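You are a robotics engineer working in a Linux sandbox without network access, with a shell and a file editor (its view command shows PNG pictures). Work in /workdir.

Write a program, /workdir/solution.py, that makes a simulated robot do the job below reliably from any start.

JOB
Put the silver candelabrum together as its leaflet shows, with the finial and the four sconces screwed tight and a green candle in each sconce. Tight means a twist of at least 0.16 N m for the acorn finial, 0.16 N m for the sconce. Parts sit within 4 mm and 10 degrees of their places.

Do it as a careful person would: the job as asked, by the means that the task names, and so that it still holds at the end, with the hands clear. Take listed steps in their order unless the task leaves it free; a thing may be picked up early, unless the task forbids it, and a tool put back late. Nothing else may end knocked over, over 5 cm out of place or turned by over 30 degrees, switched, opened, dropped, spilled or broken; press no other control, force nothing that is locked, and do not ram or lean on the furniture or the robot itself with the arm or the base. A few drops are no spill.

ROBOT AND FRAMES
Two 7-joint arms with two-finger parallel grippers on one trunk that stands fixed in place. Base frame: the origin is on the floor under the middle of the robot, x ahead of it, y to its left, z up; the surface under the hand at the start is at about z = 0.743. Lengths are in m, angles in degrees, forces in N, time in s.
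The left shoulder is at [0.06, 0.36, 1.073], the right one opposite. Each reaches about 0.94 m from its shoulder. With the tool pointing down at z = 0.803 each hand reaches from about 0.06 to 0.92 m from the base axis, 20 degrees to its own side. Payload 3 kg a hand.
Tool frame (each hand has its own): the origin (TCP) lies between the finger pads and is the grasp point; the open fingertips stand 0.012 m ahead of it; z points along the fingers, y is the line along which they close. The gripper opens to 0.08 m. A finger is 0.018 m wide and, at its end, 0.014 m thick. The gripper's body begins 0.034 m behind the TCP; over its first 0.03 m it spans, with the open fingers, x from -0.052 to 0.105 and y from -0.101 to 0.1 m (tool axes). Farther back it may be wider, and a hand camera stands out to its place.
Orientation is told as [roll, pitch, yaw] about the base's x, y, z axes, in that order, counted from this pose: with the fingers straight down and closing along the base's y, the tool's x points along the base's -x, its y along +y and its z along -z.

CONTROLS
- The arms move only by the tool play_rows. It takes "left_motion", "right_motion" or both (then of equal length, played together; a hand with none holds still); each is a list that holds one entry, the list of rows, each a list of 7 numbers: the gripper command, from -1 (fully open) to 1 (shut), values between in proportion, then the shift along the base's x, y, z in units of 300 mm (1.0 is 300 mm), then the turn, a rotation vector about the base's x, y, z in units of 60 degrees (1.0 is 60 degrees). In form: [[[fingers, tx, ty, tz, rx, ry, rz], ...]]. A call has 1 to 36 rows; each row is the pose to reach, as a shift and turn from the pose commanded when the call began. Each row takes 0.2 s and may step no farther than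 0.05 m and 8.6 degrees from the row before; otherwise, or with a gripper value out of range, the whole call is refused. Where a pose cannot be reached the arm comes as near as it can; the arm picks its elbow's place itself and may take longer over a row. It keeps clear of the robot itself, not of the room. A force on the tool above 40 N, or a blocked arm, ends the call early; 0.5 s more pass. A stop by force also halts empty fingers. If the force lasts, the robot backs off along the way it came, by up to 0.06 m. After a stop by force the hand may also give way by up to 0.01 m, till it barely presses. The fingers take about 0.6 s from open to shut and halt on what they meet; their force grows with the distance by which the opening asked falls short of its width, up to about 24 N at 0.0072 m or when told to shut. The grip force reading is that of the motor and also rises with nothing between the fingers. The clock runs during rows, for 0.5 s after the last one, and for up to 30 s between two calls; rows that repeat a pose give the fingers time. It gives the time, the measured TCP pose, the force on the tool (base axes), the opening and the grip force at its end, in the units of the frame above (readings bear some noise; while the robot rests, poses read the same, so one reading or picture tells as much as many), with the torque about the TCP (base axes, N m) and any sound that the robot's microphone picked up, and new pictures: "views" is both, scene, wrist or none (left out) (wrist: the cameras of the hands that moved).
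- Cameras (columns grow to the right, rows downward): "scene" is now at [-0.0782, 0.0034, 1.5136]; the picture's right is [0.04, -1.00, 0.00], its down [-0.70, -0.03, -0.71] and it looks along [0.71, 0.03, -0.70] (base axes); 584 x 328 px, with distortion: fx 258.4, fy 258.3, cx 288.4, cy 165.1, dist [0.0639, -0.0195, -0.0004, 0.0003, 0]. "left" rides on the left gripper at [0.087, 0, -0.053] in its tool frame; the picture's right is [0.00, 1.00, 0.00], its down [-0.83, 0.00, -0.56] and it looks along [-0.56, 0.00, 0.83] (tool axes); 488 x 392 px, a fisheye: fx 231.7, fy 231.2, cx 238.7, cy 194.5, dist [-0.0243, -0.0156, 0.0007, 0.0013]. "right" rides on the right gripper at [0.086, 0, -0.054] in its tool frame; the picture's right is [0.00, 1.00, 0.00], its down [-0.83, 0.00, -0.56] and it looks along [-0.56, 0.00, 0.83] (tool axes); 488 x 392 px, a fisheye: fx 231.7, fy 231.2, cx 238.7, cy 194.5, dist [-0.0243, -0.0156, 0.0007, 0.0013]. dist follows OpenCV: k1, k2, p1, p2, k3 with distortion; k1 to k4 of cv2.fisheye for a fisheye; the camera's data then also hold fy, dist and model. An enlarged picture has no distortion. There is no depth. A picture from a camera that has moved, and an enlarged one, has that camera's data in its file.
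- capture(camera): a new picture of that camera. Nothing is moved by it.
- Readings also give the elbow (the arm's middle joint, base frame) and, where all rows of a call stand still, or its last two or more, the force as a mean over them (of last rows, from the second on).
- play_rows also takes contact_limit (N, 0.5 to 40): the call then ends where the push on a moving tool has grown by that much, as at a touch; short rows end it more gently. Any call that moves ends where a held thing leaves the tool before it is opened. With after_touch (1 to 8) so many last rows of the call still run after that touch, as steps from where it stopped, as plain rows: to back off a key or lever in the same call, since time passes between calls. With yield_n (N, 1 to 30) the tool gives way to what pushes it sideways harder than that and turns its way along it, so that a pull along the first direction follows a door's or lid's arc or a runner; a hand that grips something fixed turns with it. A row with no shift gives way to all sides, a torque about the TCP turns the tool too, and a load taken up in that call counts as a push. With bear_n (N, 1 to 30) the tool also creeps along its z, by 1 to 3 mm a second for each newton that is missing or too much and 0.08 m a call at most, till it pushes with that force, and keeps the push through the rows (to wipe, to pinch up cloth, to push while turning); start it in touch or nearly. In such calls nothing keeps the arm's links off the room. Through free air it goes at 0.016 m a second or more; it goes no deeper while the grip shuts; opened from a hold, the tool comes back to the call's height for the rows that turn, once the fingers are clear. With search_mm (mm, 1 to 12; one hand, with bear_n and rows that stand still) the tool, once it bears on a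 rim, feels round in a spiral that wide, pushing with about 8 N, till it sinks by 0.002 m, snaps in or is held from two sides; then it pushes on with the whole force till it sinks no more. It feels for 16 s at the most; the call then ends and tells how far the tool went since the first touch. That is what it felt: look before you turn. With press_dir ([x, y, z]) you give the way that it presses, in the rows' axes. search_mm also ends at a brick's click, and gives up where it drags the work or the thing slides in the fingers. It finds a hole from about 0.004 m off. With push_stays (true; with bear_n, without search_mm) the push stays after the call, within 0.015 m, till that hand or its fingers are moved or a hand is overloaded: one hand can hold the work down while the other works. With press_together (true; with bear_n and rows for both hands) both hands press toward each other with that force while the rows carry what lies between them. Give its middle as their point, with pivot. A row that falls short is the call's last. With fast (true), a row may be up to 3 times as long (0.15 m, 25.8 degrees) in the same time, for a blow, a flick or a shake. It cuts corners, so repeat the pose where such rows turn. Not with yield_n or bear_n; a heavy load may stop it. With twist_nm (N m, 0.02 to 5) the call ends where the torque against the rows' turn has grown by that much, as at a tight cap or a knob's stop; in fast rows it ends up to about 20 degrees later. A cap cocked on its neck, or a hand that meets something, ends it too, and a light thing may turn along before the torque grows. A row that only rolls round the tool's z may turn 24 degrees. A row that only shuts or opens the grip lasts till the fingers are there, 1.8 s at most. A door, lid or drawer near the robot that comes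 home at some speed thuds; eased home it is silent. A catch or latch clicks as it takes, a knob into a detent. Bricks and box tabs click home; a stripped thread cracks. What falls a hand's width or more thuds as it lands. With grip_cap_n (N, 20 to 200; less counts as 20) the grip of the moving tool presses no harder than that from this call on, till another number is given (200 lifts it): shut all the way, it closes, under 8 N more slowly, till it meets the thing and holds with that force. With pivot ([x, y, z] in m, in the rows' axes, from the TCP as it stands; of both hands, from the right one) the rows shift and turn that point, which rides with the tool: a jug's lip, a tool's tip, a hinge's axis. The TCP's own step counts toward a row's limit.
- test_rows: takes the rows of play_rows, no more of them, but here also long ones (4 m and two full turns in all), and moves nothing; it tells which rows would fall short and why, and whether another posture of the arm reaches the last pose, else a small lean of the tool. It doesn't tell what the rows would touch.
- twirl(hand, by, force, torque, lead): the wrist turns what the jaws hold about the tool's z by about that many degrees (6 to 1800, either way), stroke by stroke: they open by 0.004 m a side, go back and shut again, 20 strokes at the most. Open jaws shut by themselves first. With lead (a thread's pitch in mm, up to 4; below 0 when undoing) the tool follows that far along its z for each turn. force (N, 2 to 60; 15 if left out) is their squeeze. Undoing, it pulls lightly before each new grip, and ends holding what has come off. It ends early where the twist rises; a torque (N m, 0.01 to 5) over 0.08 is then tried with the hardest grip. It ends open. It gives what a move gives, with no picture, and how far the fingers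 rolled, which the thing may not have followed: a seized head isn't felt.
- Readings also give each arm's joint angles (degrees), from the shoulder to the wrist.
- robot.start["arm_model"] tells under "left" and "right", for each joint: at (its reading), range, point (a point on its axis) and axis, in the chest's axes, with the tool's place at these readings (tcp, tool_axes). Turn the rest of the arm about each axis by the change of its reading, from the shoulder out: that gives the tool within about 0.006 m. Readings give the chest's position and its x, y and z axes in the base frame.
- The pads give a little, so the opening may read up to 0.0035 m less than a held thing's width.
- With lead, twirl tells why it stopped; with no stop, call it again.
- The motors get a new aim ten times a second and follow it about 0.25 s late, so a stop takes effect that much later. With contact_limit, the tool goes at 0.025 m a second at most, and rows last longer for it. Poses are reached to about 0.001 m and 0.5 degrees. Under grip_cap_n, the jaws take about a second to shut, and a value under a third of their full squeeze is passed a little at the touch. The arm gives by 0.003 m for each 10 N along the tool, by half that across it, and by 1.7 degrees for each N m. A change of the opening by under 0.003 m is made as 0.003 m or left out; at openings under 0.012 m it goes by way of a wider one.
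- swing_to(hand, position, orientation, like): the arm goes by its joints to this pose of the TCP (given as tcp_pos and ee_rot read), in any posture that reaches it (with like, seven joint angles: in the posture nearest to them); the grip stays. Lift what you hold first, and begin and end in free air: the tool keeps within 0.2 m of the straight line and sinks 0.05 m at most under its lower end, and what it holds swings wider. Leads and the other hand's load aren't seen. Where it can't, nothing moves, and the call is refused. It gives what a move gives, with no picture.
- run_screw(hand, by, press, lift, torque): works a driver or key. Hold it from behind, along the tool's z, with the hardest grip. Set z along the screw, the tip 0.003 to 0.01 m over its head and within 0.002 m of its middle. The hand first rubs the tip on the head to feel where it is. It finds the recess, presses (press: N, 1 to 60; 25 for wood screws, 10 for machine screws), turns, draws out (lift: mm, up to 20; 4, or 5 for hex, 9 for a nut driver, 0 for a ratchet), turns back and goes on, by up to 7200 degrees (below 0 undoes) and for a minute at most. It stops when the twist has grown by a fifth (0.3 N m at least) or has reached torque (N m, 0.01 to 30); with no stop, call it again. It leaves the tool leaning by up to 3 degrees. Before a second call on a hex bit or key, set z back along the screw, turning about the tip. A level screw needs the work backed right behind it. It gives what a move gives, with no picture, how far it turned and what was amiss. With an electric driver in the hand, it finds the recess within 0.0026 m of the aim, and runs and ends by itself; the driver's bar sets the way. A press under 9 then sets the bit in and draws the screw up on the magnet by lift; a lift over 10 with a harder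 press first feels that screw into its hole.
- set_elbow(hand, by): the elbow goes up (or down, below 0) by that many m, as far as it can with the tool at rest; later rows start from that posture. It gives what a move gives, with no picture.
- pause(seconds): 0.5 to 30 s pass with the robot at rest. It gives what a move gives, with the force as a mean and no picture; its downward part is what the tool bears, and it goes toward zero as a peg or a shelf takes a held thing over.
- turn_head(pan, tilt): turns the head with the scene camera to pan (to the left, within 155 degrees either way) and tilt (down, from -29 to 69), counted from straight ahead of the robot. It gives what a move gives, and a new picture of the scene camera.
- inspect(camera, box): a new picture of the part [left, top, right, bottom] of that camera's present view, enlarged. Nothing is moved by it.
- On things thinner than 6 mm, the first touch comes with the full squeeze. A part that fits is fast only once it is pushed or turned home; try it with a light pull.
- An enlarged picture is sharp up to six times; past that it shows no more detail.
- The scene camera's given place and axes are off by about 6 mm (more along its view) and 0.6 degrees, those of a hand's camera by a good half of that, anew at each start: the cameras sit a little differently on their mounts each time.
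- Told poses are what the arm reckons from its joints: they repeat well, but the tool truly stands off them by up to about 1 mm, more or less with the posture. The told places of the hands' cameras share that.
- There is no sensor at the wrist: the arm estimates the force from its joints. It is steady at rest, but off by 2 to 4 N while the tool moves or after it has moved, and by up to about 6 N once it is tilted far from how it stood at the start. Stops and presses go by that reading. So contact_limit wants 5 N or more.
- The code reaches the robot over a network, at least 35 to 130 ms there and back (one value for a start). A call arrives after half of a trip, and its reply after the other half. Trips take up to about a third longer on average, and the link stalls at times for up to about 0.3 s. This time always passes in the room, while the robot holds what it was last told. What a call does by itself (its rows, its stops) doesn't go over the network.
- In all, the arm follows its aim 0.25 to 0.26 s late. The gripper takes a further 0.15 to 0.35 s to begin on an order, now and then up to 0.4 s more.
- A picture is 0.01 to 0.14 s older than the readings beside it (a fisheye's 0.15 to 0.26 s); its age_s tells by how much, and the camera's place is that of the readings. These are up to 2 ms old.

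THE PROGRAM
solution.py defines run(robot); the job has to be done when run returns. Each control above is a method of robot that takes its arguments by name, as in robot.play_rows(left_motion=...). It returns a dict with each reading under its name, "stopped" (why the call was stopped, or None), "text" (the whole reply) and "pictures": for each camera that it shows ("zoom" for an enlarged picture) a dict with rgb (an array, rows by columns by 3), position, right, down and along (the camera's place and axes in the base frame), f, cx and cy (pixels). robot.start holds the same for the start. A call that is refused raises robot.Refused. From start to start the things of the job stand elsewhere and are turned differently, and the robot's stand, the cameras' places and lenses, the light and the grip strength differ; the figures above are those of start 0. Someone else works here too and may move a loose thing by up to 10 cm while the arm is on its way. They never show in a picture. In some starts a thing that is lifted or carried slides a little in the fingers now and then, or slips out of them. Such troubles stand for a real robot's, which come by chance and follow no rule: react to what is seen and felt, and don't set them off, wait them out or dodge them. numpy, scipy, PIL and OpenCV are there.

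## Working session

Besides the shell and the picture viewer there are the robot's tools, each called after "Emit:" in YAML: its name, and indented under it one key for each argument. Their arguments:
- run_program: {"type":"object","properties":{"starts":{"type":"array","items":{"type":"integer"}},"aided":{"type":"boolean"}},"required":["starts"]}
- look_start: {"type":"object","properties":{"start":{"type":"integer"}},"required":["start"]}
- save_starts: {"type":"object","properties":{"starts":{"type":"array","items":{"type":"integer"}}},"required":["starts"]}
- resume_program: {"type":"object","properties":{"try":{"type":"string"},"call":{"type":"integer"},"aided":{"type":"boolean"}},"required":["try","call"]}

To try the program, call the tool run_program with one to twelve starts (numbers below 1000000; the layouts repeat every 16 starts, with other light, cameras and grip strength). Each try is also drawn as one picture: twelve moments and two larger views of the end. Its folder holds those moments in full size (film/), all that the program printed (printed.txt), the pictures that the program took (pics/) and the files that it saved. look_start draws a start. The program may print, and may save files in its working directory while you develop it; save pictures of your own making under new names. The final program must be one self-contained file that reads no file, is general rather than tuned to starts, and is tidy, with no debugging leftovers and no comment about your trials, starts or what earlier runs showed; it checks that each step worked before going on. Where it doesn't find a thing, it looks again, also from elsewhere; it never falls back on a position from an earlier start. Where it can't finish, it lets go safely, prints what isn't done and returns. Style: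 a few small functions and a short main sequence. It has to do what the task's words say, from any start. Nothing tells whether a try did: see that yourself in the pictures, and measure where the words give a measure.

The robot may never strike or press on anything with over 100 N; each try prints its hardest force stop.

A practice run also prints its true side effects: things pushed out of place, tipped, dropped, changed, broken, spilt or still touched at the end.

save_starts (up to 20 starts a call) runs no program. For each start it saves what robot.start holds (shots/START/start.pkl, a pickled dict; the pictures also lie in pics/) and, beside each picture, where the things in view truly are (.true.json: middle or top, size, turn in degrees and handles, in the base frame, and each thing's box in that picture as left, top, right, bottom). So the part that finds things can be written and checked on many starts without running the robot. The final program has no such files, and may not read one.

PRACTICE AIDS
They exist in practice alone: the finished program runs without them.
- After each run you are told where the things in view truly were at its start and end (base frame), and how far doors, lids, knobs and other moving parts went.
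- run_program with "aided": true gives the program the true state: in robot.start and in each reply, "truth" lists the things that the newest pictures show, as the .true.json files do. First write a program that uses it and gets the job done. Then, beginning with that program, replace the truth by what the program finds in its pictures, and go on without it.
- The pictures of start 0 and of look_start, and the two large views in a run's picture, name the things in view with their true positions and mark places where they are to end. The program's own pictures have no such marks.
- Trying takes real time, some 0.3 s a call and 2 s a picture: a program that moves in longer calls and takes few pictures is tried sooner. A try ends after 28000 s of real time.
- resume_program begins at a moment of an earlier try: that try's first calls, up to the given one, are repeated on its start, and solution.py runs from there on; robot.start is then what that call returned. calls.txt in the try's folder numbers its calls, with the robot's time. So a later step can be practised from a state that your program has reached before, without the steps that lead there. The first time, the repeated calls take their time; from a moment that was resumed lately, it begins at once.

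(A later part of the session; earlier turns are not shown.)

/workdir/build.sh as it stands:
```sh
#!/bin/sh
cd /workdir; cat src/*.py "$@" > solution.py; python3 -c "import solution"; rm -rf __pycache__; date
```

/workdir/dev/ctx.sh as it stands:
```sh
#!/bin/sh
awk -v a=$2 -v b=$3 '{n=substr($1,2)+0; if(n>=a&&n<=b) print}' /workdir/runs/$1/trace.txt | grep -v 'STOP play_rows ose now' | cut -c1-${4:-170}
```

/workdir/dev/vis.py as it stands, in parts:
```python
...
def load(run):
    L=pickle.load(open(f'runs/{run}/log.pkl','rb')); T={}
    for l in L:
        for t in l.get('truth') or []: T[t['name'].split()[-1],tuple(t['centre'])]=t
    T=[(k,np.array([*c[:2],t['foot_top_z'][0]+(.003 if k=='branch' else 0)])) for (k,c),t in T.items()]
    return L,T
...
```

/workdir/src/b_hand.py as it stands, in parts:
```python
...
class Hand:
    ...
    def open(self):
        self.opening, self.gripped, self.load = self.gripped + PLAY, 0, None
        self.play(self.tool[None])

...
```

```bash
cd /workdir && dev/ctx.sh 055_start406 30 95 230; echo ...; dev/ctx.sh 055_start406 730 800 230; awk '$1>=738 && $1<=756' runs/055_start406/joints.txt; echo; awk '$1>=934 && $1<=950' runs/053_start52004/joints.txt; grep -c "candle does not go" runs/0[45]*/printed.txt | grep -v ':0'
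```

```text
[32 77s]   #13 foot 0.71 d [1.2 0.2 0. ] 0.0 err [-0.2  0.4  0.5] tilt 0
[32 77s] PICK right foot [0.734 0.031 0.856] y-0 t0
[38 88s] SPOT [ 0.618 -0.524  0.743]
[45 107s]   STOP play_rows stopped in row 8 (right hand): the force on the tool changed by as much as was asked; the commanded pose now lies on the row's line, as far along as the tool got [-0.2, 0.6, -0.6] [-0.1, -1.4, 0.8]
[45 107s]   SHORT right [ 0.618 -0.524  0.856] [ 0.   0.2 13.8] [ 0.2 -0.1  0. ] [8.7, 24.9, -25.2, 119.8, 16.2, 39.0, -9.9]
[51 114s]   #14 foot 0.05 d [  4.9 -12.    0. ] 0.0 err [-58.2  24.8   0.5] tilt 0
[53 116s]   #15 foot 0.04 d [11.7  1.7  0. ] 0.0 err [-51.3  38.4   0.5] tilt 0
[53 116s] MISHAP the foot does not stand where it was put
[64 129s] SURVEY 0.743 [0.743] 16 fo[ 0.68 -0.56] pa[ 0.642 -0.098] pa[ 0.715 -0.102] pa[ 0.786 -0.102] pa[ 0.872 -0.033] sc[ 0.568 -0.102] sc[ 0.683 -0.168] sc[ 0.807 -0.167] sc[ 0.918 -0.192] br[0.834 0.225] st[0.7   0.193] ca[ 
[66 157s]   #20 foot 0.58 d [ 0.9 -0.7  0. ] 0.0 err [-0.1  0.3  0.5] tilt 0
[66 157s] PICK right foot [ 0.681 -0.561  0.856] y-5 t0
[72 169s] SPOT [ 0.618 -0.518  0.743]
[80 181s]   #21 foot 0.59 d [0.7 0.2 0. ] 0.0 err [0.1 0.9 0.5] tilt 0
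[85 192s]   #22 stem 0.84 d [1.7 1.5 1.9] 0.0 err [-0.2  1.2  1.9] tilt 0
[85 192s] PICK left stem [0.7   0.193 0.787] y-0 t0
[91 203s] SPOT [0.646 0.09  0.743]
...
[733 1422s]   #69 candle 0.73 d [ 1.3 -0.7 -2. ] 0.0 err [ 0.1 -0.  -2. ] tilt 0
[733 1422s] SEATED candle True 0.73
[737 1429s]   #70 candle 0.76 d [-0.3  0.4  0. ] 0.0 err [-1.1  0.7  0. ] tilt 0
[737 1429s] PICK right candle [0.669 0.002 0.819] y-48 t0
[747 1450s]   #71 sconce 0.82 d [-1.4 -0.8  0. ] 0.0 err [-0.2  0.4  0. ] tilt 0
[751 1460s]   STOP play_rows stopped in row 13 (right hand): the force on the tool changed by as much as was asked; the commanded pose now lies on the row's line, as far along as the tool got [-1.0, -0.4, 0.9] [-0.3, 0.2, 1.2]
[751 1460s]   SHORT right [ 0.543 -0.554  0.973] [ 0.1  0.3 24.8] [-0.2 -0.   0.1] [-3.2, 0.4, -18.8, 129.5, 0.7, 50.1, -2.8]
[753 1479s]   SEARCH ['the right tool went since the first touch: [0.0001, -0.0001, -0.0024]']
[753 1479s] MISHAP the candle does not go on
[753 1479s] INSERT candle [ 0.4  1.1 22.3] [-0.2, 0.8, 7.1] w 18.1
[754 1480s] SPOT [ 0.545 -0.717  0.743]
[761 1498s]   STOP play_rows stopped in row 5 (right hand): the force on the tool changed by as much as was asked; the commanded pose now lies on the row's line, as far along as the tool got [0.1, -0.1, -1.0] [-0.2, 1.3, 0.1]
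[761 1498s]   SHORT right [ 0.545 -0.717  0.819] [ 0.  -0.6 23. ] [ 0.   0.  -0.4] [-17.4, 30.0, -19.2, 115.3, 16.2, 37.2, -16.6]
[775 1516s] SURVEY 0.743 [0.743] 16 ca[ 0.595 -0.029] ca[ 0.543 -0.717]
[777 1525s]   #76 candle 0.17 d [-0.7  2.1  2. ] 0.0 err [-115.1   42.9    2. ] tilt 0
[779 1528s]   #77 candle 0.10 d [-4.  -0.3 -2. ] 0.0 err [-118.4   40.5   -2. ] tilt 0
[779 1528s] SEATED candle False 0.17 0.10
[783 1535s]   #78 candle 0.78 d [ 0.2 -0.6  0. ] 0.0 err [-0.8 -0.2  0. ] tilt 0
[783 1535s] PICK right candle [ 0.595 -0.029  0.819] y6 t0
[793 1556s]   #79 sconce 0.81 d [-0.2 -0.3  0. ] 0.0 err [-0.7  0.5  0. ] tilt 0
[797 1569s] INSERT candle [-0.3  0.1  0.1] [0.4, 0.9, 0.8] w 19.2
738 play_ r [0.669 0.002 0.904] [  0   0 -17] [30 38  1 88 -1 54 48] [-0.5, 1.0, 0.3] 0.0355
739 play_ r [0.669 0.001 0.825] [  0   0 -17] [30 46  1 88 -1 47 48] [-0.8, 1.7, 0.6] 0.0355
740 play_ r [0.669 0.002 0.825] [  0   0 -17] [30 46  1 87 -1 47 49] [-0.5, 0.9, 0.3] 0.0355
741 play_ r [0.669 0.002 0.819] [  0   0 -17] [30 46  1 87 -1 46 48] [0.5, 1.0, 1.7] 0.0355
742 play_ r [0.669 0.002 0.819] [  0   0 -17] [30 46  1 87 -1 46 48] [0.6, 1.2, 1.7] 0.0196
743 play_ r [0.669 0.002 0.844] [  0   0 -17] [30 44  1 88 -1 48 48] [-1.3, 1.5, -0.7] 0.0181
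744 play_ r [0.669 0.002 1.063] [  0   0 -17] [30 30  1 78  0 72 48] [0.1, 1.1, -1.4] 0.0181
745 play_ r [ 0.631 -0.483  1.101] [  0   0 -19] [  2   5 -15 108   1  67   6] [0.9, 1.8, 0.0] 0.0181
746 play_ r [ 0.624 -0.582  1.11 ] [  0   0 -20] [ -4   9 -19 102   4  69  -4] [-0.3, 1.9, -0.8] 0.0181
748 play_ r [ 0.542 -0.553  1.109] [  0   0 -19] [ -3  -7 -18 120  -2  66  -1] [0.5, 0.9, -0.2] 0.0181
749 play_ r [ 0.543 -0.554  1.016] [  0   0 -20] [ -3  -1 -19 128   0  52  -2] [-0.6, 0.4, 2.0] 0.0181
750 play_ r [ 0.543 -0.554  1.016] [  0   0 -20] [ -3  -1 -19 128   0  53  -2] [-0.7, -0.5, 3.7] 0.0181
751 play_ r [ 0.543 -0.553  0.998] [  0   0 -20] [ -3   0 -19 130   1  50  -3] [-0.3, 0.2, 1.2] 0.0181
752 play_ r [ 0.543 -0.553  0.998] [  0   0 -20] [ -3   0 -19 130   0  50  -3] [-1.0, -0.8, 5.1] 0.0181
753 play_ r [ 0.543 -0.553  0.995] [  0   0 -19] [ -4   1 -18 130   1  50  -4] [-0.2, 0.8, 7.1] 0.0181
754 pause r [ 0.543 -0.553  0.995] [  0   0 -19] [ -4   1 -18 130   1  50  -4] [-0.2, 0.9, 6.8] 0.0181
755 play_ r [ 0.543 -0.553  1.031] [  0   0 -19] [ -4  -2 -18 127   0  55  -2] [0.5, 1.1, -0.5] 0.0181
756 play_ r [ 0.545 -0.717  1.033] [  0   0 -31] [-13  12 -25 110   6  59 -10] [-1.4, 2.3, 0.2] 0.0181

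934 play_ l [0.588 0.224 0.835] [  0   0 -15] [ 10  22   4 128  -3  30   2] [1.4, -1.0, 0.4] 0.0359
935 play_ l [0.588 0.223 0.829] [  0   0 -15] [ 10  23   4 128  -4  29   2] [0.9, -0.7, 0.8] 0.0359
936 play_ l [0.588 0.223 0.829] [  0   0 -15] [ 10  23   4 128  -4  29   2] [1.0, -0.8, 0.5] 0.0198
937 play_ l [0.588 0.223 0.854] [  0   0 -15] [ 10  20   5 129  -3  32   2] [0.3, -0.7, -0.7] 0.0182
938 play_ l [0.588 0.223 1.038] [  0   0 -15] [  9   1   6 122   0  56   0] [1.1, -0.7, -0.4] 0.0182
939 play_ l [0.64  0.644 1.037] [ 0  0 23] [-14  19 -14  99   5  62  -6] [0.6, -0.2, -0.3] 0.0182
940 play_ l [0.64  0.645 1.037] [ 0  0 23] [-14  19 -14  99   5  63  -6] [0.3, -0.4, -0.6] 0.0182
941 play_ l [0.64  0.644 1.03 ] [ 0  0 23] [-14  19 -14 100   5  61  -7] [-0.2, -0.9, -0.8] 0.0182
943 play_ l [0.558 0.607 1.03 ] [ 0  0 22] [-12   4 -14 120   1  56  -5] [0.1, -0.1, -0.6] 0.0182
944 play_ l [0.559 0.606 1.02 ] [ 0  0 22] [-12   4 -14 121   1  54  -5] [0.7, -0.9, 0.4] 0.0182
945 play_ l [0.558 0.606 1.02 ] [ 0  0 22] [-12   5 -14 121   1  55  -6] [0.9, -0.8, -0.2] 0.0182
946 play_ l [0.559 0.606 1.003] [ 0  0 22] [-12   6 -14 122   2  52  -5] [1.3, -0.9, 0.1] 0.0182
947 play_ l [0.559 0.606 1.003] [ 0  0 22] [-12   6 -14 122   2  52  -6] [0.5, -1.1, 3.6] 0.0182
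948 play_ l [0.559 0.607 1.   ] [ 0  0 23] [-12   6 -14 122   2  51  -5] [1.7, -2.6, 5.3] 0.0184
949 pause r [ 0.39  -0.5    1.103] [0 0 0] [  2 -38 -22 147 -14  70 -10] [-0.1, 0.8, -1.1] 0.08
950 play_ l [0.559 0.607 1.034] [ 0  0 22] [-12   4 -14 120   1  56  -5] [0.6, -1.3, -1.8] 0.0184
runs/041_start326/printed.txt:2
runs/042_start305/printed.txt:1
runs/043_start306/printed.txt:1
runs/043_start312/printed.txt:1
runs/044_start1003/printed.txt:1
runs/053_start52004/printed.txt:1
runs/055_start406/printed.txt:1
```

```bash
cd /workdir && md5sum solution.py && cp solution.py tmp/solution_056.py && grep -n "truth\|open(\|pickle\|hook" solution.py | head; tail -5 solution.py
```

```text
77c0e3db1d6d14f7d9812cf931718cbd  solution.py
467:    def open(self):
927:        hand.open()
1043:            hand.open()
1066:            hand.open()
1084:                hand.open()
    if job.attempt(job.place_foot):
        while steps and job.attempt(job.mount, *steps[0]):
            steps.pop(0)
    job.attempt(job.withdraw)
    print('Not fitted: ' + ', '.join(kind for kind, _ in steps) if steps else 'The candelabrum is complete.')
```

Emit:
run_program:
  starts: [61004,61005,61006,61007,61008,61009,61010,61011,61012,61013,61014,61015]

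```text
start 61004: the program ran to its end; ended at 1323 s after 694 calls; force stops 0; side effects: none; picture: runs/056_start61004/film.png
truly, at the start (base frame, m): candelabrum foot middle [0.71, 0.021, 0.819], turned -86.0 degrees; baluster stem middle [0.611, 0.109, 0.783], turned -92.0 degrees; four-armed branch middle [0.835, 0.197, 0.77], turned -91.0 degrees; drip pan middle [0.59, -0.05, 0.753], turned -84.0 degrees; green candle middle [0.668, -0.223, 0.803], turned -95.0 degrees; drip pan middle [0.831, -0.015, 0.753], turned -65.0 degrees; green candle middle [0.727, -0.229, 0.803], turned -95.0 degrees; drip pan middle [0.712, -0.102, 0.753], turned -94.0 degrees; green candle middle [0.787, -0.234, 0.803], turned -95.0 degrees; drip pan middle [0.899, -0.112, 0.753], turned -95.0 degrees; green candle middle [0.847, -0.24, 0.803], turned -95.0 degrees; acorn finial middle [0.672, 0.16, 0.767], turned -57.0 degrees; sconce middle [0.567, -0.166, 0.767], turned -72.0 degrees; sconce middle [0.634, -0.154, 0.767], turned -75.0 degrees; sconce middle [0.701, -0.165, 0.767], turned -101.0 degrees; sconce middle [0.827, -0.155, 0.767], turned -114.0 degrees
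truly, at the end (base frame, m): candelabrum foot middle [0.616, -0.509, 0.819], turned -143.0 degrees; baluster stem middle [0.615, -0.509, 0.813], turned -134.0 degrees; four-armed branch middle [0.616, -0.509, 0.87], turned 127.0 degrees; drip pan middle [0.699, -0.521, 0.889], turned -56.0 degrees; green candle middle [0.7, -0.521, 0.952], turned -126.0 degrees; drip pan middle [0.532, -0.496, 0.889], turned -93.0 degrees; green candle middle [0.604, -0.593, 0.952], turned -127.0 degrees; drip pan middle [0.604, -0.592, 0.889], turned -147.0 degrees; green candle middle [0.532, -0.497, 0.952], turned -118.0 degrees; drip pan middle [0.627, -0.425, 0.889], turned 175.0 degrees; green candle middle [0.628, -0.425, 0.952], turned -110.0 degrees; acorn finial middle [0.616, -0.509, 0.897], turned -140.0 degrees; sconce middle [0.7, -0.521, 0.905], turned -120.0 degrees; sconce middle [0.604, -0.593, 0.905], turned -86.0 degrees; sconce middle [0.628, -0.425, 0.905], turned -48.0 degrees; sconce middle [0.532, -0.497, 0.905], turned -58.0 degrees
The candelabrum is complete.

start 61005: the program ran to its end; ended at 1322 s after 696 calls; force stops 0; side effects: none; picture: runs/056_start61005/film.png
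truly, at the start (base frame, m): candelabrum foot middle [0.703, 0.022, 0.809], turned -79.0 degrees; baluster stem middle [0.667, 0.167, 0.774], turned -66.0 degrees; four-armed branch middle [0.805, 0.192, 0.761], turned -85.0 degrees; drip pan middle [0.572, -0.025, 0.744], turned -123.0 degrees; green candle middle [0.557, -0.262, 0.794], turned -102.0 degrees; drip pan middle [0.677, -0.101, 0.744], turned -90.0 degrees; green candle middle [0.615, -0.274, 0.794], turned -102.0 degrees; drip pan middle [0.766, -0.102, 0.744], turned -81.0 degrees; green candle middle [0.674, -0.286, 0.794], turned -102.0 degrees; drip pan middle [0.838, -0.104, 0.744], turned -103.0 degrees; green candle middle [0.733, -0.299, 0.794], turned -102.0 degrees; acorn finial middle [0.568, 0.212, 0.758], turned -107.0 degrees; sconce middle [0.58, -0.203, 0.758], turned -102.0 degrees; sconce middle [0.637, -0.199, 0.758], turned -87.0 degrees; sconce middle [0.731, -0.2, 0.758], turned -63.0 degrees; sconce middle [0.789, -0.194, 0.758], turned -82.0 degrees
truly, at the end (base frame, m): candelabrum foot middle [0.596, -0.574, 0.809], turned -122.0 degrees; baluster stem middle [0.595, -0.574, 0.804], turned -144.0 degrees; four-armed branch middle [0.595, -0.574, 0.861], turned 148.0 degrees; drip pan middle [0.678, -0.556, 0.88], turned -169.0 degrees; green candle middle [0.576, -0.491, 0.942], turned -125.0 degrees; drip pan middle [0.614, -0.658, 0.88], turned 178.0 degrees; green candle middle [0.512, -0.593, 0.942], turned -133.0 degrees; drip pan middle [0.513, -0.593, 0.88], turned -65.0 degrees; green candle middle [0.614, -0.658, 0.942], turned -134.0 degrees; drip pan middle [0.577, -0.493, 0.88], turned -159.0 degrees; green candle middle [0.678, -0.556, 0.942], turned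 -126.0 degrees; acorn finial middle [0.596, -0.574, 0.888], turned 169.0 degrees; sconce middle [0.576, -0.492, 0.895], turned -61.0 degrees; sconce middle [0.512, -0.593, 0.895], turned 173.0 degrees; sconce middle [0.614, -0.657, 0.895], turned -38.0 degrees; sconce middle [0.678, -0.556, 0.895], turned -140.0 degrees
The candelabrum is complete.

start 61006: the program ran to its end; ended at 1521 s after 815 calls; force stops 0; side effects: none; picture: runs/056_start61006/film.png
truly, at the start (base frame, m): candelabrum foot middle [0.712, 0.008, 0.82], turned -109.0 degrees; baluster stem middle [0.71, 0.119, 0.785], turned -84.0 degrees; four-armed branch middle [0.866, 0.166, 0.772], turned -93.0 degrees; drip pan middle [0.595, 0.012, 0.755], turned -84.0 degrees; green candle middle [0.568, -0.31, 0.805], turned -77.0 degrees; drip pan middle [0.832, -0.025, 0.755], turned -98.0 degrees; green candle middle [0.627, -0.297, 0.805], turned -77.0 degrees; drip pan middle [0.735, -0.118, 0.755], turned -87.0 degrees; green candle middle [0.685, -0.283, 0.805], turned -77.0 degrees; drip pan middle [0.89, -0.137, 0.755], turned -112.0 degrees; green candle middle [0.744, -0.27, 0.805], turned -77.0 degrees; acorn finial middle [0.708, 0.229, 0.769], turned -130.0 degrees; sconce middle [0.642, -0.177, 0.769], turned -80.0 degrees; sconce middle [0.733, -0.191, 0.769], turned -103.0 degrees; sconce middle [0.792, -0.177, 0.769], turned -111.0 degrees; sconce middle [0.843, -0.219, 0.769], turned -104.0 degrees
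truly, at the end (base frame, m): candelabrum foot middle [0.607, -0.582, 0.82], turned -150.0 degrees; baluster stem middle [0.606, -0.582, 0.815], turned -98.0 degrees; four-armed branch middle [0.607, -0.582, 0.872], turned -150.0 degrees; drip pan middle [0.688, -0.604, 0.891], turned -152.0 degrees; green candle middle [0.629, -0.5, 0.954], turned -99.0 degrees; drip pan middle [0.525, -0.559, 0.891], turned 180.0 degrees; green candle middle [0.525, -0.56, 0.954], turned -106.0 degrees; drip pan middle [0.585, -0.663, 0.891], turned 145.0 degrees; green candle middle [0.585, -0.664, 0.954], turned -114.0 degrees; drip pan middle [0.629, -0.501, 0.891], turned 161.0 degrees; green candle middle [0.689, -0.604, 0.954], turned -62.0 degrees; acorn finial middle [0.607, -0.582, 0.899], turned 130.0 degrees; sconce middle [0.688, -0.604, 0.907], turned -82.0 degrees; sconce middle [0.525, -0.56, 0.907], turned -72.0 degrees; sconce middle [0.584, -0.664, 0.907], turned -170.0 degrees; sconce middle [0.629, -0.5, 0.907], turned 138.0 degrees
Setback: the fingers missed the pan
The candelabrum is complete.

start 61007: the program ran to its end; ended at 1647 s after 867 calls; force stops 0; side effects: none; picture: runs/056_start61007/film.png
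truly, at the start (base frame, m): candelabrum foot middle [0.761, 0.177, 0.802], turned -102.0 degrees; baluster stem middle [0.616, 0.161, 0.766], turned -63.0 degrees; four-armed branch middle [0.783, 0.367, 0.753], turned -66.0 degrees; drip pan middle [0.632, 0.065, 0.736], turned -67.0 degrees; green candle middle [0.631, -0.145, 0.786], turned -85.0 degrees; drip pan middle [0.71, 0.051, 0.736], turned -87.0 degrees; green candle middle [0.691, -0.14, 0.786], turned -85.0 degrees; drip pan middle [0.781, 0.023, 0.736], turned -90.0 degrees; green candle middle [0.75, -0.134, 0.786], turned -85.0 degrees; drip pan middle [0.858, -0.012, 0.736], turned -89.0 degrees; green candle middle [0.81, -0.129, 0.786], turned -85.0 degrees; acorn finial middle [0.534, 0.329, 0.75], turned -79.0 degrees; sconce middle [0.653, -0.047, 0.75], turned -75.0 degrees; sconce middle [0.7, -0.057, 0.75], turned -83.0 degrees; sconce middle [0.786, -0.046, 0.75], turned -105.0 degrees; sconce middle [0.876, -0.077, 0.75], turned -59.0 degrees
truly, at the end (base frame, m): candelabrum foot middle [0.684, -0.433, 0.802], turned -152.0 degrees; baluster stem middle [0.683, -0.433, 0.796], turned -129.0 degrees; four-armed branch middle [0.684, -0.433, 0.853], turned -63.0 degrees; drip pan middle [0.765, -0.459, 0.872], turned -154.0 degrees; green candle middle [0.765, -0.459, 0.935], turned -64.0 degrees; drip pan middle [0.658, -0.513, 0.872], turned 143.0 degrees; green candle middle [0.658, -0.513, 0.935], turned -116.0 degrees; drip pan middle [0.604, -0.406, 0.872], turned -155.0 degrees; green candle middle [0.604, -0.407, 0.935], turned -132.0 degrees; drip pan middle [0.71, -0.353, 0.872], turned 82.0 degrees; green candle middle [0.711, -0.352, 0.935], turned -104.0 degrees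; acorn finial middle [0.684, -0.433, 0.88], turned -171.0 degrees; sconce middle [0.765, -0.459, 0.888], turned -88.0 degrees; sconce middle [0.658, -0.514, 0.888], turned -46.0 degrees; sconce middle [0.604, -0.407, 0.888], turned 143.0 degrees; sconce middle [0.71, -0.352, 0.888], turned -64.0 degrees
Setback: the fingers missed the pan
The candelabrum is complete.

start 61008: the program ran to its end; ended at 1563 s after 803 calls; force stops 0; side effects: none; picture: runs/056_start61008/film.png
truly, at the start (base frame, m): candelabrum foot middle [0.712, 0.133, 0.812], turned -82.0 degrees; baluster stem middle [0.649, 0.259, 0.777], turned -79.0 degrees; four-armed branch middle [0.778, 0.331, 0.764], turned -103.0 degrees; drip pan middle [0.63, 0.018, 0.747], turned -75.0 degrees; green candle middle [0.597, -0.184, 0.797], turned -86.0 degrees; drip pan middle [0.705, 0.007, 0.747], turned -101.0 degrees; green candle middle [0.657, -0.18, 0.797], turned -86.0 degrees; drip pan middle [0.776, 0.0, 0.747], turned -82.0 degrees; green candle middle [0.717, -0.176, 0.797], turned -86.0 degrees; drip pan middle [0.868, 0.027, 0.747], turned -94.0 degrees; green candle middle [0.777, -0.172, 0.797], turned -86.0 degrees; acorn finial middle [0.627, 0.372, 0.761], turned -104.0 degrees; sconce middle [0.565, 0.003, 0.761], turned -106.0 degrees; sconce middle [0.725, -0.109, 0.761], turned -74.0 degrees; sconce middle [0.776, -0.072, 0.761], turned -53.0 degrees; sconce middle [0.866, -0.075, 0.761], turned -72.0 degrees
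truly, at the end (base frame, m): candelabrum foot middle [0.685, -0.441, 0.812], turned -136.0 degrees; baluster stem middle [0.684, -0.44, 0.807], turned -146.0 degrees; four-armed branch middle [0.685, -0.441, 0.864], turned 134.0 degrees; drip pan middle [0.683, -0.525, 0.883], turned -121.0 degrees; green candle middle [0.687, -0.356, 0.946], turned -103.0 degrees; drip pan middle [0.77, -0.443, 0.883], turned -126.0 degrees; green candle middle [0.6, -0.438, 0.946], turned -111.0 degrees; drip pan middle [0.6, -0.438, 0.883], turned -61.0 degrees; green candle middle [0.682, -0.525, 0.946], turned -149.0 degrees; drip pan middle [0.687, -0.357, 0.883], turned -57.0 degrees; green candle middle [0.769, -0.442, 0.946], turned 68.0 degrees; acorn finial middle [0.685, -0.441, 0.891], turned 155.0 degrees; sconce middle [0.769, -0.443, 0.899], turned -120.0 degrees; sconce middle [0.687, -0.356, 0.899], turned -13.0 degrees; sconce middle [0.682, -0.525, 0.899], turned -119.0 degrees; sconce middle [0.6, -0.438, 0.899], turned -118.0 degrees
Setback: the branch has slipped
The candelabrum is complete.

start 61009: the program ran to its end; ended at 1520 s after 811 calls; force stops 0; side effects: none; picture: runs/056_start61009/film.png
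truly, at the start (base frame, m): candelabrum foot middle [0.702, 0.118, 0.82], turned -90.0 degrees; baluster stem middle [0.602, 0.221, 0.785], turned -75.0 degrees; four-armed branch middle [0.775, 0.286, 0.772], turned -91.0 degrees; drip pan middle [0.564, 0.035, 0.755], turned -100.0 degrees; green candle middle [0.655, -0.178, 0.805], turned -84.0 degrees; drip pan middle [0.68, -0.009, 0.755], turned -95.0 degrees; green candle middle [0.715, -0.172, 0.805], turned -84.0 degrees; drip pan middle [0.765, -0.005, 0.755], turned -76.0 degrees; green candle middle [0.775, -0.166, 0.805], turned -84.0 degrees; drip pan middle [0.849, 0.082, 0.755], turned -122.0 degrees; green candle middle [0.834, -0.16, 0.805], turned -84.0 degrees; acorn finial middle [0.572, 0.322, 0.769], turned -93.0 degrees; sconce middle [0.6, -0.106, 0.769], turned -77.0 degrees; sconce middle [0.697, -0.086, 0.769], turned -96.0 degrees; sconce middle [0.752, -0.081, 0.769], turned -48.0 degrees; sconce middle [0.867, -0.085, 0.769], turned -76.0 degrees
truly, at the end (base frame, m): candelabrum foot middle [0.656, -0.468, 0.82], turned -144.0 degrees; baluster stem middle [0.655, -0.469, 0.815], turned -130.0 degrees; four-armed branch middle [0.656, -0.469, 0.872], turned 123.0 degrees; drip pan middle [0.74, -0.486, 0.891], turned -157.0 degrees; green candle middle [0.674, -0.386, 0.954], turned -105.0 degrees; drip pan middle [0.64, -0.551, 0.891], turned 149.0 degrees; green candle middle [0.573, -0.452, 0.954], turned -104.0 degrees; drip pan middle [0.574, -0.452, 0.891], turned -177.0 degrees; green candle middle [0.639, -0.552, 0.954], turned -121.0 degrees; drip pan middle [0.673, -0.387, 0.891], turned 38.0 degrees; green candle middle [0.74, -0.486, 0.954], turned -77.0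 degrees; acorn finial middle [0.656, -0.468, 0.899], turned 174.0 degrees; sconce middle [0.739, -0.486, 0.907], turned -95.0 degrees; sconce middle [0.573, -0.452, 0.907], turned -67.0 degrees; sconce middle [0.639, -0.552, 0.907], turned -37.0 degrees; sconce middle [0.673, -0.386, 0.907], turned -142.0 degrees
The candelabrum is complete.

start 61010: the program ran to its end; ended at 1530 s after 772 calls; force stops 0; side effects: none; picture: runs/056_start61010/film.png
truly, at the start (base frame, m): candelabrum foot middle [0.759, 0.094, 0.815], turned -75.0 degrees; baluster stem middle [0.636, 0.208, 0.78], turned -94.0 degrees; four-armed branch middle [0.812, 0.285, 0.767], turned -102.0 degrees; drip pan middle [0.654, -0.039, 0.75], turned -88.0 degrees; green candle middle [0.625, -0.182, 0.8], turned -94.0 degrees; drip pan middle [0.611, 0.092, 0.75], turned -123.0 degrees; green candle middle [0.685, -0.186, 0.8], turned -94.0 degrees; drip pan middle [0.729, -0.043, 0.75], turned -91.0 degrees; green candle middle [0.745, -0.19, 0.8], turned -94.0 degrees; drip pan middle [0.831, -0.029, 0.75], turned -120.0 degrees; green candle middle [0.804, -0.194, 0.8], turned -94.0 degrees; acorn finial middle [0.589, 0.296, 0.764], turned -114.0 degrees; sconce middle [0.605, -0.099, 0.764], turned -108.0 degrees; sconce middle [0.651, 0.021, 0.764], turned -111.0 degrees; sconce middle [0.733, -0.112, 0.764], turned -108.0 degrees; sconce middle [0.923, -0.138, 0.764], turned -120.0 degrees
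truly, at the end (base frame, m): candelabrum foot middle [0.648, -0.472, 0.815], turned -121.0 degrees; baluster stem middle [0.647, -0.472, 0.81], turned 180.0 degrees; four-armed branch middle [0.648, -0.472, 0.867], turned 149.0 degrees; drip pan middle [0.567, -0.492, 0.886], turned 152.0 degrees; green candle middle [0.566, -0.492, 0.948], turned -124.0 degrees; drip pan middle [0.73, -0.451, 0.886], turned -117.0 degrees; green candle middle [0.73, -0.451, 0.948], turned -116.0 degrees; drip pan middle [0.67, -0.554, 0.886], turned -69.0 degrees; green candle middle [0.669, -0.555, 0.948], turned -155.0 degrees; drip pan middle [0.627, -0.388, 0.885], turned 173.0 degrees; green candle middle [0.628, -0.389, 0.948], turned -106.0 degrees; acorn finial middle [0.648, -0.472, 0.894], turned 136.0 degrees; sconce middle [0.669, -0.554, 0.901], turned -116.0 degrees; sconce middle [0.731, -0.451, 0.901], turned -169.0 degrees; sconce middle [0.566, -0.492, 0.901], turned -82.0 degrees; sconce middle [0.628, -0.389, 0.901], turned -128.0 degrees
The candelabrum is complete.

start 61011: the program ran to its end; ended at 1604 s after 865 calls; force stops 0; side effects: none; picture: runs/056_start61011/film.png
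truly, at the start (base frame, m): candelabrum foot middle [0.764, 0.022, 0.81], turned -86.0 degrees; baluster stem middle [0.661, 0.17, 0.775], turned -93.0 degrees; four-armed branch middle [0.846, 0.205, 0.762], turned -85.0 degrees; drip pan middle [0.633, -0.084, 0.745], turned -96.0 degrees; green candle middle [0.638, -0.239, 0.795], turned -97.0 degrees; drip pan middle [0.705, -0.1, 0.745], turned -94.0 degrees; green candle middle [0.698, -0.247, 0.795], turned -97.0 degrees; drip pan middle [0.784, -0.097, 0.745], turned -122.0 degrees; green candle middle [0.757, -0.255, 0.795], turned -97.0 degrees; drip pan middle [0.877, -0.082, 0.745], turned -106.0 degrees; green candle middle [0.817, -0.263, 0.795], turned -97.0 degrees; acorn finial middle [0.678, 0.274, 0.759], turned -108.0 degrees; sconce middle [0.558, -0.115, 0.759], turned -73.0 degrees; sconce middle [0.66, -0.158, 0.759], turned -68.0 degrees; sconce middle [0.772, -0.178, 0.759], turned -89.0 degrees; sconce middle [0.875, -0.182, 0.759], turned -94.0 degrees
truly, at the end (base frame, m): candelabrum foot middle [0.612, -0.516, 0.81], turned -134.0 degrees; baluster stem middle [0.611, -0.517, 0.805], turned -162.0 degrees; four-armed branch middle [0.611, -0.517, 0.862], turned -135.0 degrees; drip pan middle [0.527, -0.516, 0.881], turned 171.0 degrees; green candle middle [0.611, -0.431, 0.944], turned -120.0 degrees; drip pan middle [0.612, -0.601, 0.881], turned -131.0 degrees; green candle middle [0.526, -0.517, 0.944], turned -119.0 degrees; drip pan middle [0.696, -0.516, 0.881], turned -93.0 degrees; green candle middle [0.612, -0.602, 0.944], turned -126.0 degrees; drip pan middle [0.611, -0.433, 0.881], turned 18.0 degrees; green candle middle [0.697, -0.516, 0.944], turned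 -135.0 degrees; acorn finial middle [0.612, -0.516, 0.889], turned 151.0 degrees; sconce middle [0.696, -0.517, 0.897], turned -130.0 degrees; sconce middle [0.611, -0.602, 0.897], turned -41.0 degrees; sconce middle [0.526, -0.517, 0.897], turned -52.0 degrees; sconce middle [0.611, -0.432, 0.897], turned -130.0 degrees
Setback: the fingers missed the pan
The candelabrum is complete.

start 61012: the program ran to its end; ended at 1382 s after 739 calls; force stops 0; side effects: none; picture: runs/056_start61012/film.png
truly, at the start (base frame, m): candelabrum foot middle [0.729, -0.003, 0.808], turned -107.0 degrees; baluster stem middle [0.653, 0.151, 0.772], turned -119.0 degrees; four-armed branch middle [0.829, 0.211, 0.76], turned -117.0 degrees; drip pan middle [0.598, 0.013, 0.742], turned -109.0 degrees; green candle middle [0.574, -0.258, 0.792], turned -103.0 degrees; drip pan middle [0.709, -0.119, 0.742], turned -91.0 degrees; green candle middle [0.633, -0.271, 0.792], turned -103.0 degrees; drip pan middle [0.784, -0.129, 0.742], turned -96.0 degrees; green candle middle [0.691, -0.284, 0.792], turned -103.0 degrees; drip pan middle [0.872, -0.02, 0.742], turned -123.0 degrees; green candle middle [0.75, -0.298, 0.792], turned -103.0 degrees; acorn finial middle [0.665, 0.234, 0.756], turned -77.0 degrees; sconce middle [0.594, -0.181, 0.756], turned -80.0 degrees; sconce middle [0.672, -0.176, 0.756], turned -109.0 degrees; sconce middle [0.797, -0.2, 0.756], turned -78.0 degrees; sconce middle [0.856, -0.209, 0.756], turned -77.0 degrees
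truly, at the end (base frame, m): candelabrum foot middle [0.608, -0.564, 0.808], turned -146.0 degrees; baluster stem middle [0.607, -0.564, 0.802], turned 176.0 degrees; four-armed branch middle [0.608, -0.564, 0.859], turned 125.0 degrees; drip pan middle [0.691, -0.579, 0.878], turned -171.0 degrees; green candle middle [0.623, -0.48, 0.941], turned -120.0 degrees; drip pan middle [0.594, -0.647, 0.878], turned -140.0 degrees; green candle middle [0.525, -0.549, 0.941], turned -127.0 degrees; drip pan middle [0.525, -0.548, 0.878], turned 168.0 degrees; green candle middle [0.593, -0.648, 0.941], turned -136.0 degrees; drip pan middle [0.622, -0.481, 0.878], turned -164.0 degrees; green candle middle [0.692, -0.579, 0.941], turned -158.0 degrees; acorn finial middle [0.608, -0.564, 0.886], turned -173.0 degrees; sconce middle [0.593, -0.648, 0.894], turned -64.0 degrees; sconce middle [0.525, -0.549, 0.894], turned -72.0 degrees; sconce middle [0.692, -0.579, 0.894], turned -131.0 degrees; sconce middle [0.623, -0.48, 0.894], turned -125.0 degrees
Setback: the sconce has slipped
The candelabrum is complete.

start 61013: the program ran to its end; ended at 1539 s after 845 calls; force stops 0; side effects: none; picture: runs/056_start61013/film.png
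truly, at the start (base frame, m): candelabrum foot middle [0.781, 0.106, 0.811], turned -93.0 degrees; baluster stem middle [0.623, 0.203, 0.775], turned -84.0 degrees; four-armed branch middle [0.786, 0.299, 0.762], turned -80.0 degrees; drip pan middle [0.639, -0.085, 0.745], turned -100.0 degrees; green candle middle [0.643, -0.182, 0.795], turned -83.0 degrees; drip pan middle [0.646, 0.068, 0.745], turned -54.0 degrees; green candle middle [0.703, -0.174, 0.795], turned -83.0 degrees; drip pan middle [0.722, -0.014, 0.745], turned -88.0 degrees; green candle middle [0.762, -0.166, 0.795], turned -83.0 degrees; drip pan middle [0.832, -0.031, 0.745], turned -121.0 degrees; green candle middle [0.822, -0.159, 0.795], turned -83.0 degrees; acorn finial middle [0.677, 0.253, 0.759], turned -85.0 degrees; sconce middle [0.573, -0.009, 0.759], turned -54.0 degrees; sconce middle [0.717, -0.096, 0.759], turned -94.0 degrees; sconce middle [0.814, -0.1, 0.759], turned -84.0 degrees; sconce middle [0.902, -0.115, 0.759], turned -87.0 degrees
truly, at the end (base frame, m): candelabrum foot middle [0.665, -0.463, 0.811], turned -136.0 degrees; baluster stem middle [0.664, -0.463, 0.805], turned -128.0 degrees; four-armed branch middle [0.665, -0.463, 0.862], turned -137.0 degrees; drip pan middle [0.581, -0.46, 0.881], turned -86.0 degrees; green candle middle [0.75, -0.466, 0.944], turned -153.0 degrees; drip pan middle [0.751, -0.467, 0.881], turned -37.0 degrees; green candle middle [0.581, -0.461, 0.944], turned -69.0 degrees; drip pan middle [0.662, -0.547, 0.881], turned -51.0 degrees; green candle middle [0.663, -0.549, 0.944], turned -33.0 degrees; drip pan middle [0.667, -0.378, 0.881], turned -174.0 degrees; green candle middle [0.668, -0.379, 0.944], turned -99.0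 degrees; acorn finial middle [0.665, -0.463, 0.889], turned -166.0 degrees; sconce middle [0.75, -0.466, 0.897], turned -133.0 degrees; sconce middle [0.663, -0.548, 0.897], turned -54.0 degrees; sconce middle [0.58, -0.461, 0.897], turned -175.0 degrees; sconce middle [0.668, -0.379, 0.897], turned -76.0 degrees
The candelabrum is complete.

start 61014: the program ran to its end; ended at 1281 s after 687 calls; force stops 0; side effects: none; picture: runs/056_start61014/film.png
truly, at the start (base frame, m): candelabrum foot middle [0.541, -0.497, 0.801], turned -123.0 degrees; baluster stem middle [0.633, -0.36, 0.765], turned -143.0 degrees; four-armed branch middle [0.751, -0.432, 0.752], turned -125.0 degrees; drip pan middle [0.385, -0.525, 0.735], turned -111.0 degrees; green candle middle [0.295, -0.618, 0.785], turned -141.0 degrees; drip pan middle [0.434, -0.578, 0.735], turned -137.0 degrees; green candle middle [0.332, -0.665, 0.785], turned -141.0 degrees; drip pan middle [0.485, -0.628, 0.735], turned -129.0 degrees; green candle middle [0.37, -0.712, 0.785], turned -141.0 degrees; drip pan middle [0.594, -0.64, 0.735], turned -122.0 degrees; green candle middle [0.407, -0.758, 0.785], turned -141.0 degrees; acorn finial middle [0.65, -0.265, 0.749], turned -129.0 degrees; sconce middle [0.331, -0.475, 0.749], turned -120.0 degrees; sconce middle [0.365, -0.603, 0.749], turned -130.0 degrees; sconce middle [0.454, -0.69, 0.749], turned -140.0 degrees; sconce middle [0.515, -0.787, 0.749], turned -127.0 degrees
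truly, at the end (base frame, m): candelabrum foot middle [0.037, -0.852, 0.801], turned 169.0 degrees; baluster stem middle [0.037, -0.851, 0.795], turned 156.0 degrees; four-armed branch middle [0.037, -0.852, 0.852], turned 79.0 degrees; drip pan middle [-0.032, -0.9, 0.871], turned -152.0 degrees; green candle middle [0.107, -0.804, 0.934], turned 178.0 degrees; drip pan middle [-0.01, -0.782, 0.871], turned 138.0 degrees; drip pan middle [0.106, -0.804, 0.871], turned 101.0 degrees; drip pan middle [0.084, -0.921, 0.871], turned 174.0 degrees; green candle middle [0.085, -0.922, 0.934], turned 178.0 degrees; acorn finial middle [0.037, -0.852, 0.879], turned 105.0 degrees; sconce middle [-0.011, -0.782, 0.887], turned 129.0 degrees; sconce middle [0.107, -0.804, 0.887], turned -59.0 degrees; sconce middle [-0.033, -0.9, 0.887], turned -133.0 degrees; sconce middle [0.085, -0.922, 0.887], turned 174.0 degrees; candle block middle [0.351, -0.688, 0.743], turned -141.0 degrees
The candelabrum is complete.

start 61015: the program ran to its end; ended at 1346 s after 715 calls; force stops 0; side effects: none; picture: runs/056_start61015/film.png
truly, at the start (base frame, m): candelabrum foot middle [0.774, 0.027, 0.806], turned -107.0 degrees; baluster stem middle [0.634, 0.063, 0.771], turned -59.0 degrees; four-armed branch middle [0.832, 0.248, 0.758], turned -97.0 degrees; drip pan middle [0.627, -0.077, 0.741], turned -97.0 degrees; green candle middle [0.603, -0.226, 0.791], turned -96.0 degrees; drip pan middle [0.698, -0.081, 0.741], turned -93.0 degrees; green candle middle [0.663, -0.232, 0.791], turned -96.0 degrees; drip pan middle [0.789, -0.097, 0.741], turned -94.0 degrees; green candle middle [0.722, -0.239, 0.791], turned -96.0 degrees; drip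 pan middle [0.865, -0.101, 0.741], turned -102.0 degrees; green candle middle [0.782, -0.245, 0.791], turned -96.0 degrees; acorn finial middle [0.726, 0.139, 0.755], turned -124.0 degrees; sconce middle [0.558, -0.069, 0.755], turned -125.0 degrees; sconce middle [0.586, -0.136, 0.755], turned -89.0 degrees; sconce middle [0.704, -0.14, 0.755], turned -76.0 degrees; sconce middle [0.823, -0.166, 0.755], turned -84.0 degrees
truly, at the end (base frame, m): candelabrum foot middle [0.606, -0.509, 0.806], turned -157.0 degrees; baluster stem middle [0.606, -0.509, 0.801], turned -132.0 degrees; four-armed branch middle [0.607, -0.509, 0.858], turned -157.0 degrees; drip pan middle [0.575, -0.587, 0.877], turned -141.0 degrees; green candle middle [0.639, -0.43, 0.94], turned -117.0 degrees; drip pan middle [0.528, -0.477, 0.877], turned 170.0 degrees; green candle middle [0.529, -0.477, 0.94], turned -124.0 degrees; drip pan middle [0.684, -0.541, 0.877], turned -93.0 degrees; green candle middle [0.575, -0.588, 0.94], turned -126.0 degrees; drip pan middle [0.638, -0.432, 0.877], turned -140.0 degrees; green candle middle [0.686, -0.542, 0.94], turned -118.0 degrees; acorn finial middle [0.606, -0.509, 0.885], turned 152.0 degrees; sconce middle [0.575, -0.588, 0.893], turned 156.0 degrees; sconce middle [0.685, -0.541, 0.893], turned 169.0 degrees; sconce middle [0.528, -0.477, 0.893], turned -33.0 degrees; sconce middle [0.639, -0.431, 0.893], turned -115.0 degrees
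Setback: the sconce is not seen where it is expected
The candelabrum is complete.
```

```bash
cd /workdir && cat dev/past.py; ls runs/056_start61009; cat > dev/skew.py <<'E'
import pickle,glob,sys,numpy as np
for f in sorted(glob.glob(f'runs/{sys.argv[1]}/log.pkl')):
    L=[l for l in pickle.load(open(f,'rb')) if l.get('truth')]
    out=[]
    for l in L:
        T={t['name'].split()[-1]:t for t in l['truth']}
        if 'foot' in T and 'branch' in T and np.linalg.norm(np.subtract(T['foot']['centre'],T['branch']['centre'])-[0,0,-.0515])<.004:
            k=[k for k in T['foot'] if 'turn' in k or 'yaw' in k][0]
            d=round((T['branch'][k]-T['foot'][k]+45)%90-45,1)
            if not out or out[-1][1]!=d: out.append((l['name'][:3],d))
    if out: print(f[5:-8],' '.join(f'{a}{b:+.0f}' for a,b in out))
E
python3 dev/skew.py '0[345]*' | cut -c1-150
```

```text
import sys,pickle,glob,numpy as np
sys.path.insert(0,'.'); sys.dont_write_bytecode=True
from solution import *
for r in sorted(glob.glob('runs/'+sys.argv[1])):
    L=pickle.load(open(r+'/log.pkl','rb')); out=[]
    i=0
    while i<len(L):
        if L[i]['name']=='play' and L[i]['k'].get('fast'):
            a=max(j for j in range(i) if L[j].get('truth')); b=min(j for j in range(i,len(L)) if L[j].get('truth'))
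            tool0=[l for l in L[:a] if l['name']=='play'][-1]['got']; tool1=L[i]['before']
            T0,T1=L[a]['truth'],L[b]['truth']
            key=[k for k in T0[0] if 'yaw' in k or 'turn' in k][0]
            def near(T,p):
                c=[t for t in T if t['name'] in('sconce','acorn finial') and norm(np.subtract(t['centre'],p))<.025]
                return c[0] if c else None
            def ref(T):
                c=[t for t in T if ('foot' if 'finial' in p0['name'] else 'branch') in t['name']]; return c[0][key] if c else np.nan
            p0,p1=near(T0,tool0[:3,3]),near(T1,tool1[:3,3])
            if p0 is None:
                # from the picture before the pick
                k=max(j for j in range(a) if L[j].get('truth') and L[j]['name'] in('sconce','finial'))
                pl=[l for l in L[k:a] if l['name']=='play']; low=min(pl,key=lambda l:l['got'][2,3]) if pl else None
                if low is not None: tool0=low['got']; p0=near(L[k]['truth'],tool0[:3,3])
            if p0 and p1:
                y0=p0[key]+yaw_of(tool1)-yaw_of(tool0)-ref(T0); y1=p1[key]-ref(T1)
                out.append(f"{p0['name'][-6:-4]} {wrap(y0-y1):.0f}")
            else: out.append('?')
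            i=b
        i+=1
    print(r[5:],*out,sep='  ')
calls.txt
film
film.png
pics
printed.txt
solution.py
030_start108 bra+0
030_start109 bra-1 fin+0 pan-1 sco+0 sco-1
030_start110 bra+0
030_start111 bra+0 fin+2 fin+4 sco+3 sco+4 can+3 can+4
030_start113 bra+1 fin+0
030_start114 bra+0
030_start115 bra+0
033_start10 bra-1 fin+0 sco-1 sco+0
033_start108 bra+0
033_start3 bra+1
034_start1 bra+0 pan+1 sco+2 can+1
034_start108 bra-1 fin+0 can+1
034_start111 bra+0 can-1 can+0 can-1
034_start118 bra-1 pan+0 sco-1 can+0
034_start3 bra+0 can-1 can+0 can-1
034_start5 bra+0 sco-1 sco+0 can+1
034_start8 bra+0 pan-1 sco-2 can-3
034_start9 bra+0 sco-1 sco+0 can-1
035_start208 bra+0 pan+1 sco+2 sco+1 can+0
035_start209 bra+0 pan+1 can+0 can+2
035_start210 bra-1 sco+0 can+4 can+5 can+4
035_start211 bra-1 sco+0 sco-1 can+0 can-1
035_start212 bra-1 sco-2 sco-1 can-2 can-3
035_start214 bra+1 sco+0 sco-1 can+0
035_start217 bra-1 sco+0 can+1 can+3
041_start213 bra+1 fin+0 sco+1 sco+0
041_start223 bra+0 sco-1 sco+0
041_start324 bra+0 sco-1
041_start326 bra-1 sco+0 sco-1
041_start338 bra+0 sco-1
041_start341 bra+0 sco-1 sco+0
041_start358 bra+0 fin+1 sco+0
041_start392 bra+0 fin-1 sco+0 sco-1 sco+0
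042_start300 bra+0 fin-1 sco+0 sco-1 can+0
042_start301 bra+0 sco-1 sco+0
042_start302 bra+0 sco-1 sco+0 sco-1 sco+0
042_start303 bra+0 sco+1 sco+0 sco+1
042_start305 bra+0 sco-1 sco+0 can-1
042_start326 bra+1 sco+0
042_start341 bra+0 fin-1
042_start373 bra+0 fin-1
042_start389 bra+0
042_start390 bra-1 sco-2
043_start304 bra+0
043_start306 bra+0
043_start307 bra+1 hub+0 sco+1
043_start311 bra+0 sco+1
043_start312 bra-1 hub+0 sco-1 can+0
043_start313 bra+1 hub+0
043_start314 bra+1 sco+0
043_start315 bra+0 sco+1 sco+0
043_start373 bra+0 sco-1
043_start390 bra+0 hub+1 sco+0 sco+1 sco+0
047_start400 bra+0 hub-1 sco+0
047_start401 bra+0 hub-1 sco+0 sco-1 sco+0
047_start402 bra-1 hub+0 sco-1 sco+0 sco-1
047_start403 bra+0 hub-1 pan+0 sco-1 sco+0
047_start404 bra-1 sco+0 sco-1 sco+0
047_start405 bra-1 sco+0 sco-1
047_start406 bra-1
047_start407 bra+0 sco-1 sco+0 sco-1
047_start415 bra+1 hub+0
047_start420 bra-1
047_start421 bra+1 hub+0 sco+1 sco+0
047_start422 bra+1 hub+0
053_start314 bra+0 sco-1 sco+0
053_start373 bra+0 sco-1 sco+0 sco-1
053_start405 bra+1 sco+0
053_start420 bra+0
053_start52004 bra+0
053_start52011 bra+0 sco-1 sco+0
055_start406 bra+0 sco-1 sco+0
055_start421 bra+0 sco-1 sco+0
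055_start52011 bra+1 hub+0 sco+1
```

```bash
cd /workdir && python3 - <<'E'
from PIL import Image
import glob
F=sorted(glob.glob('runs/056_start61014/pics/*_zoom.png'),key=lambda f:int(f.split('/')[-1].split('_')[0]))
c=Image.new('RGB',(1400,350))
for i,k in enumerate([-10,-7,-4,-1]): c.paste(Image.open(F[k]).convert('RGB').resize((350,350)),(350*i,0))
c.save('tmp/v.png')
E
```

```text
(no output)
```

View /workdir/tmp/v.png

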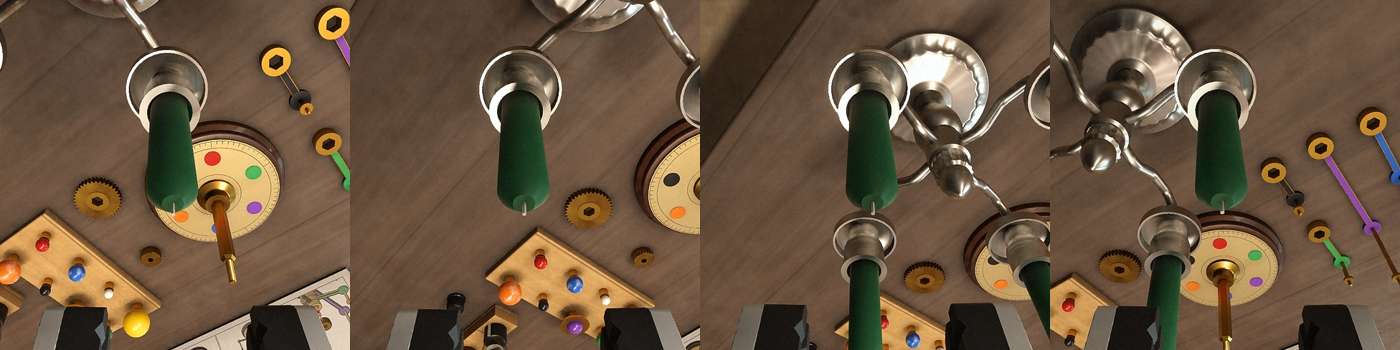

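```bash
cd /workdir && ./build.sh dev/hooks.py
```

```text
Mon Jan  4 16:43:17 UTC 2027
```

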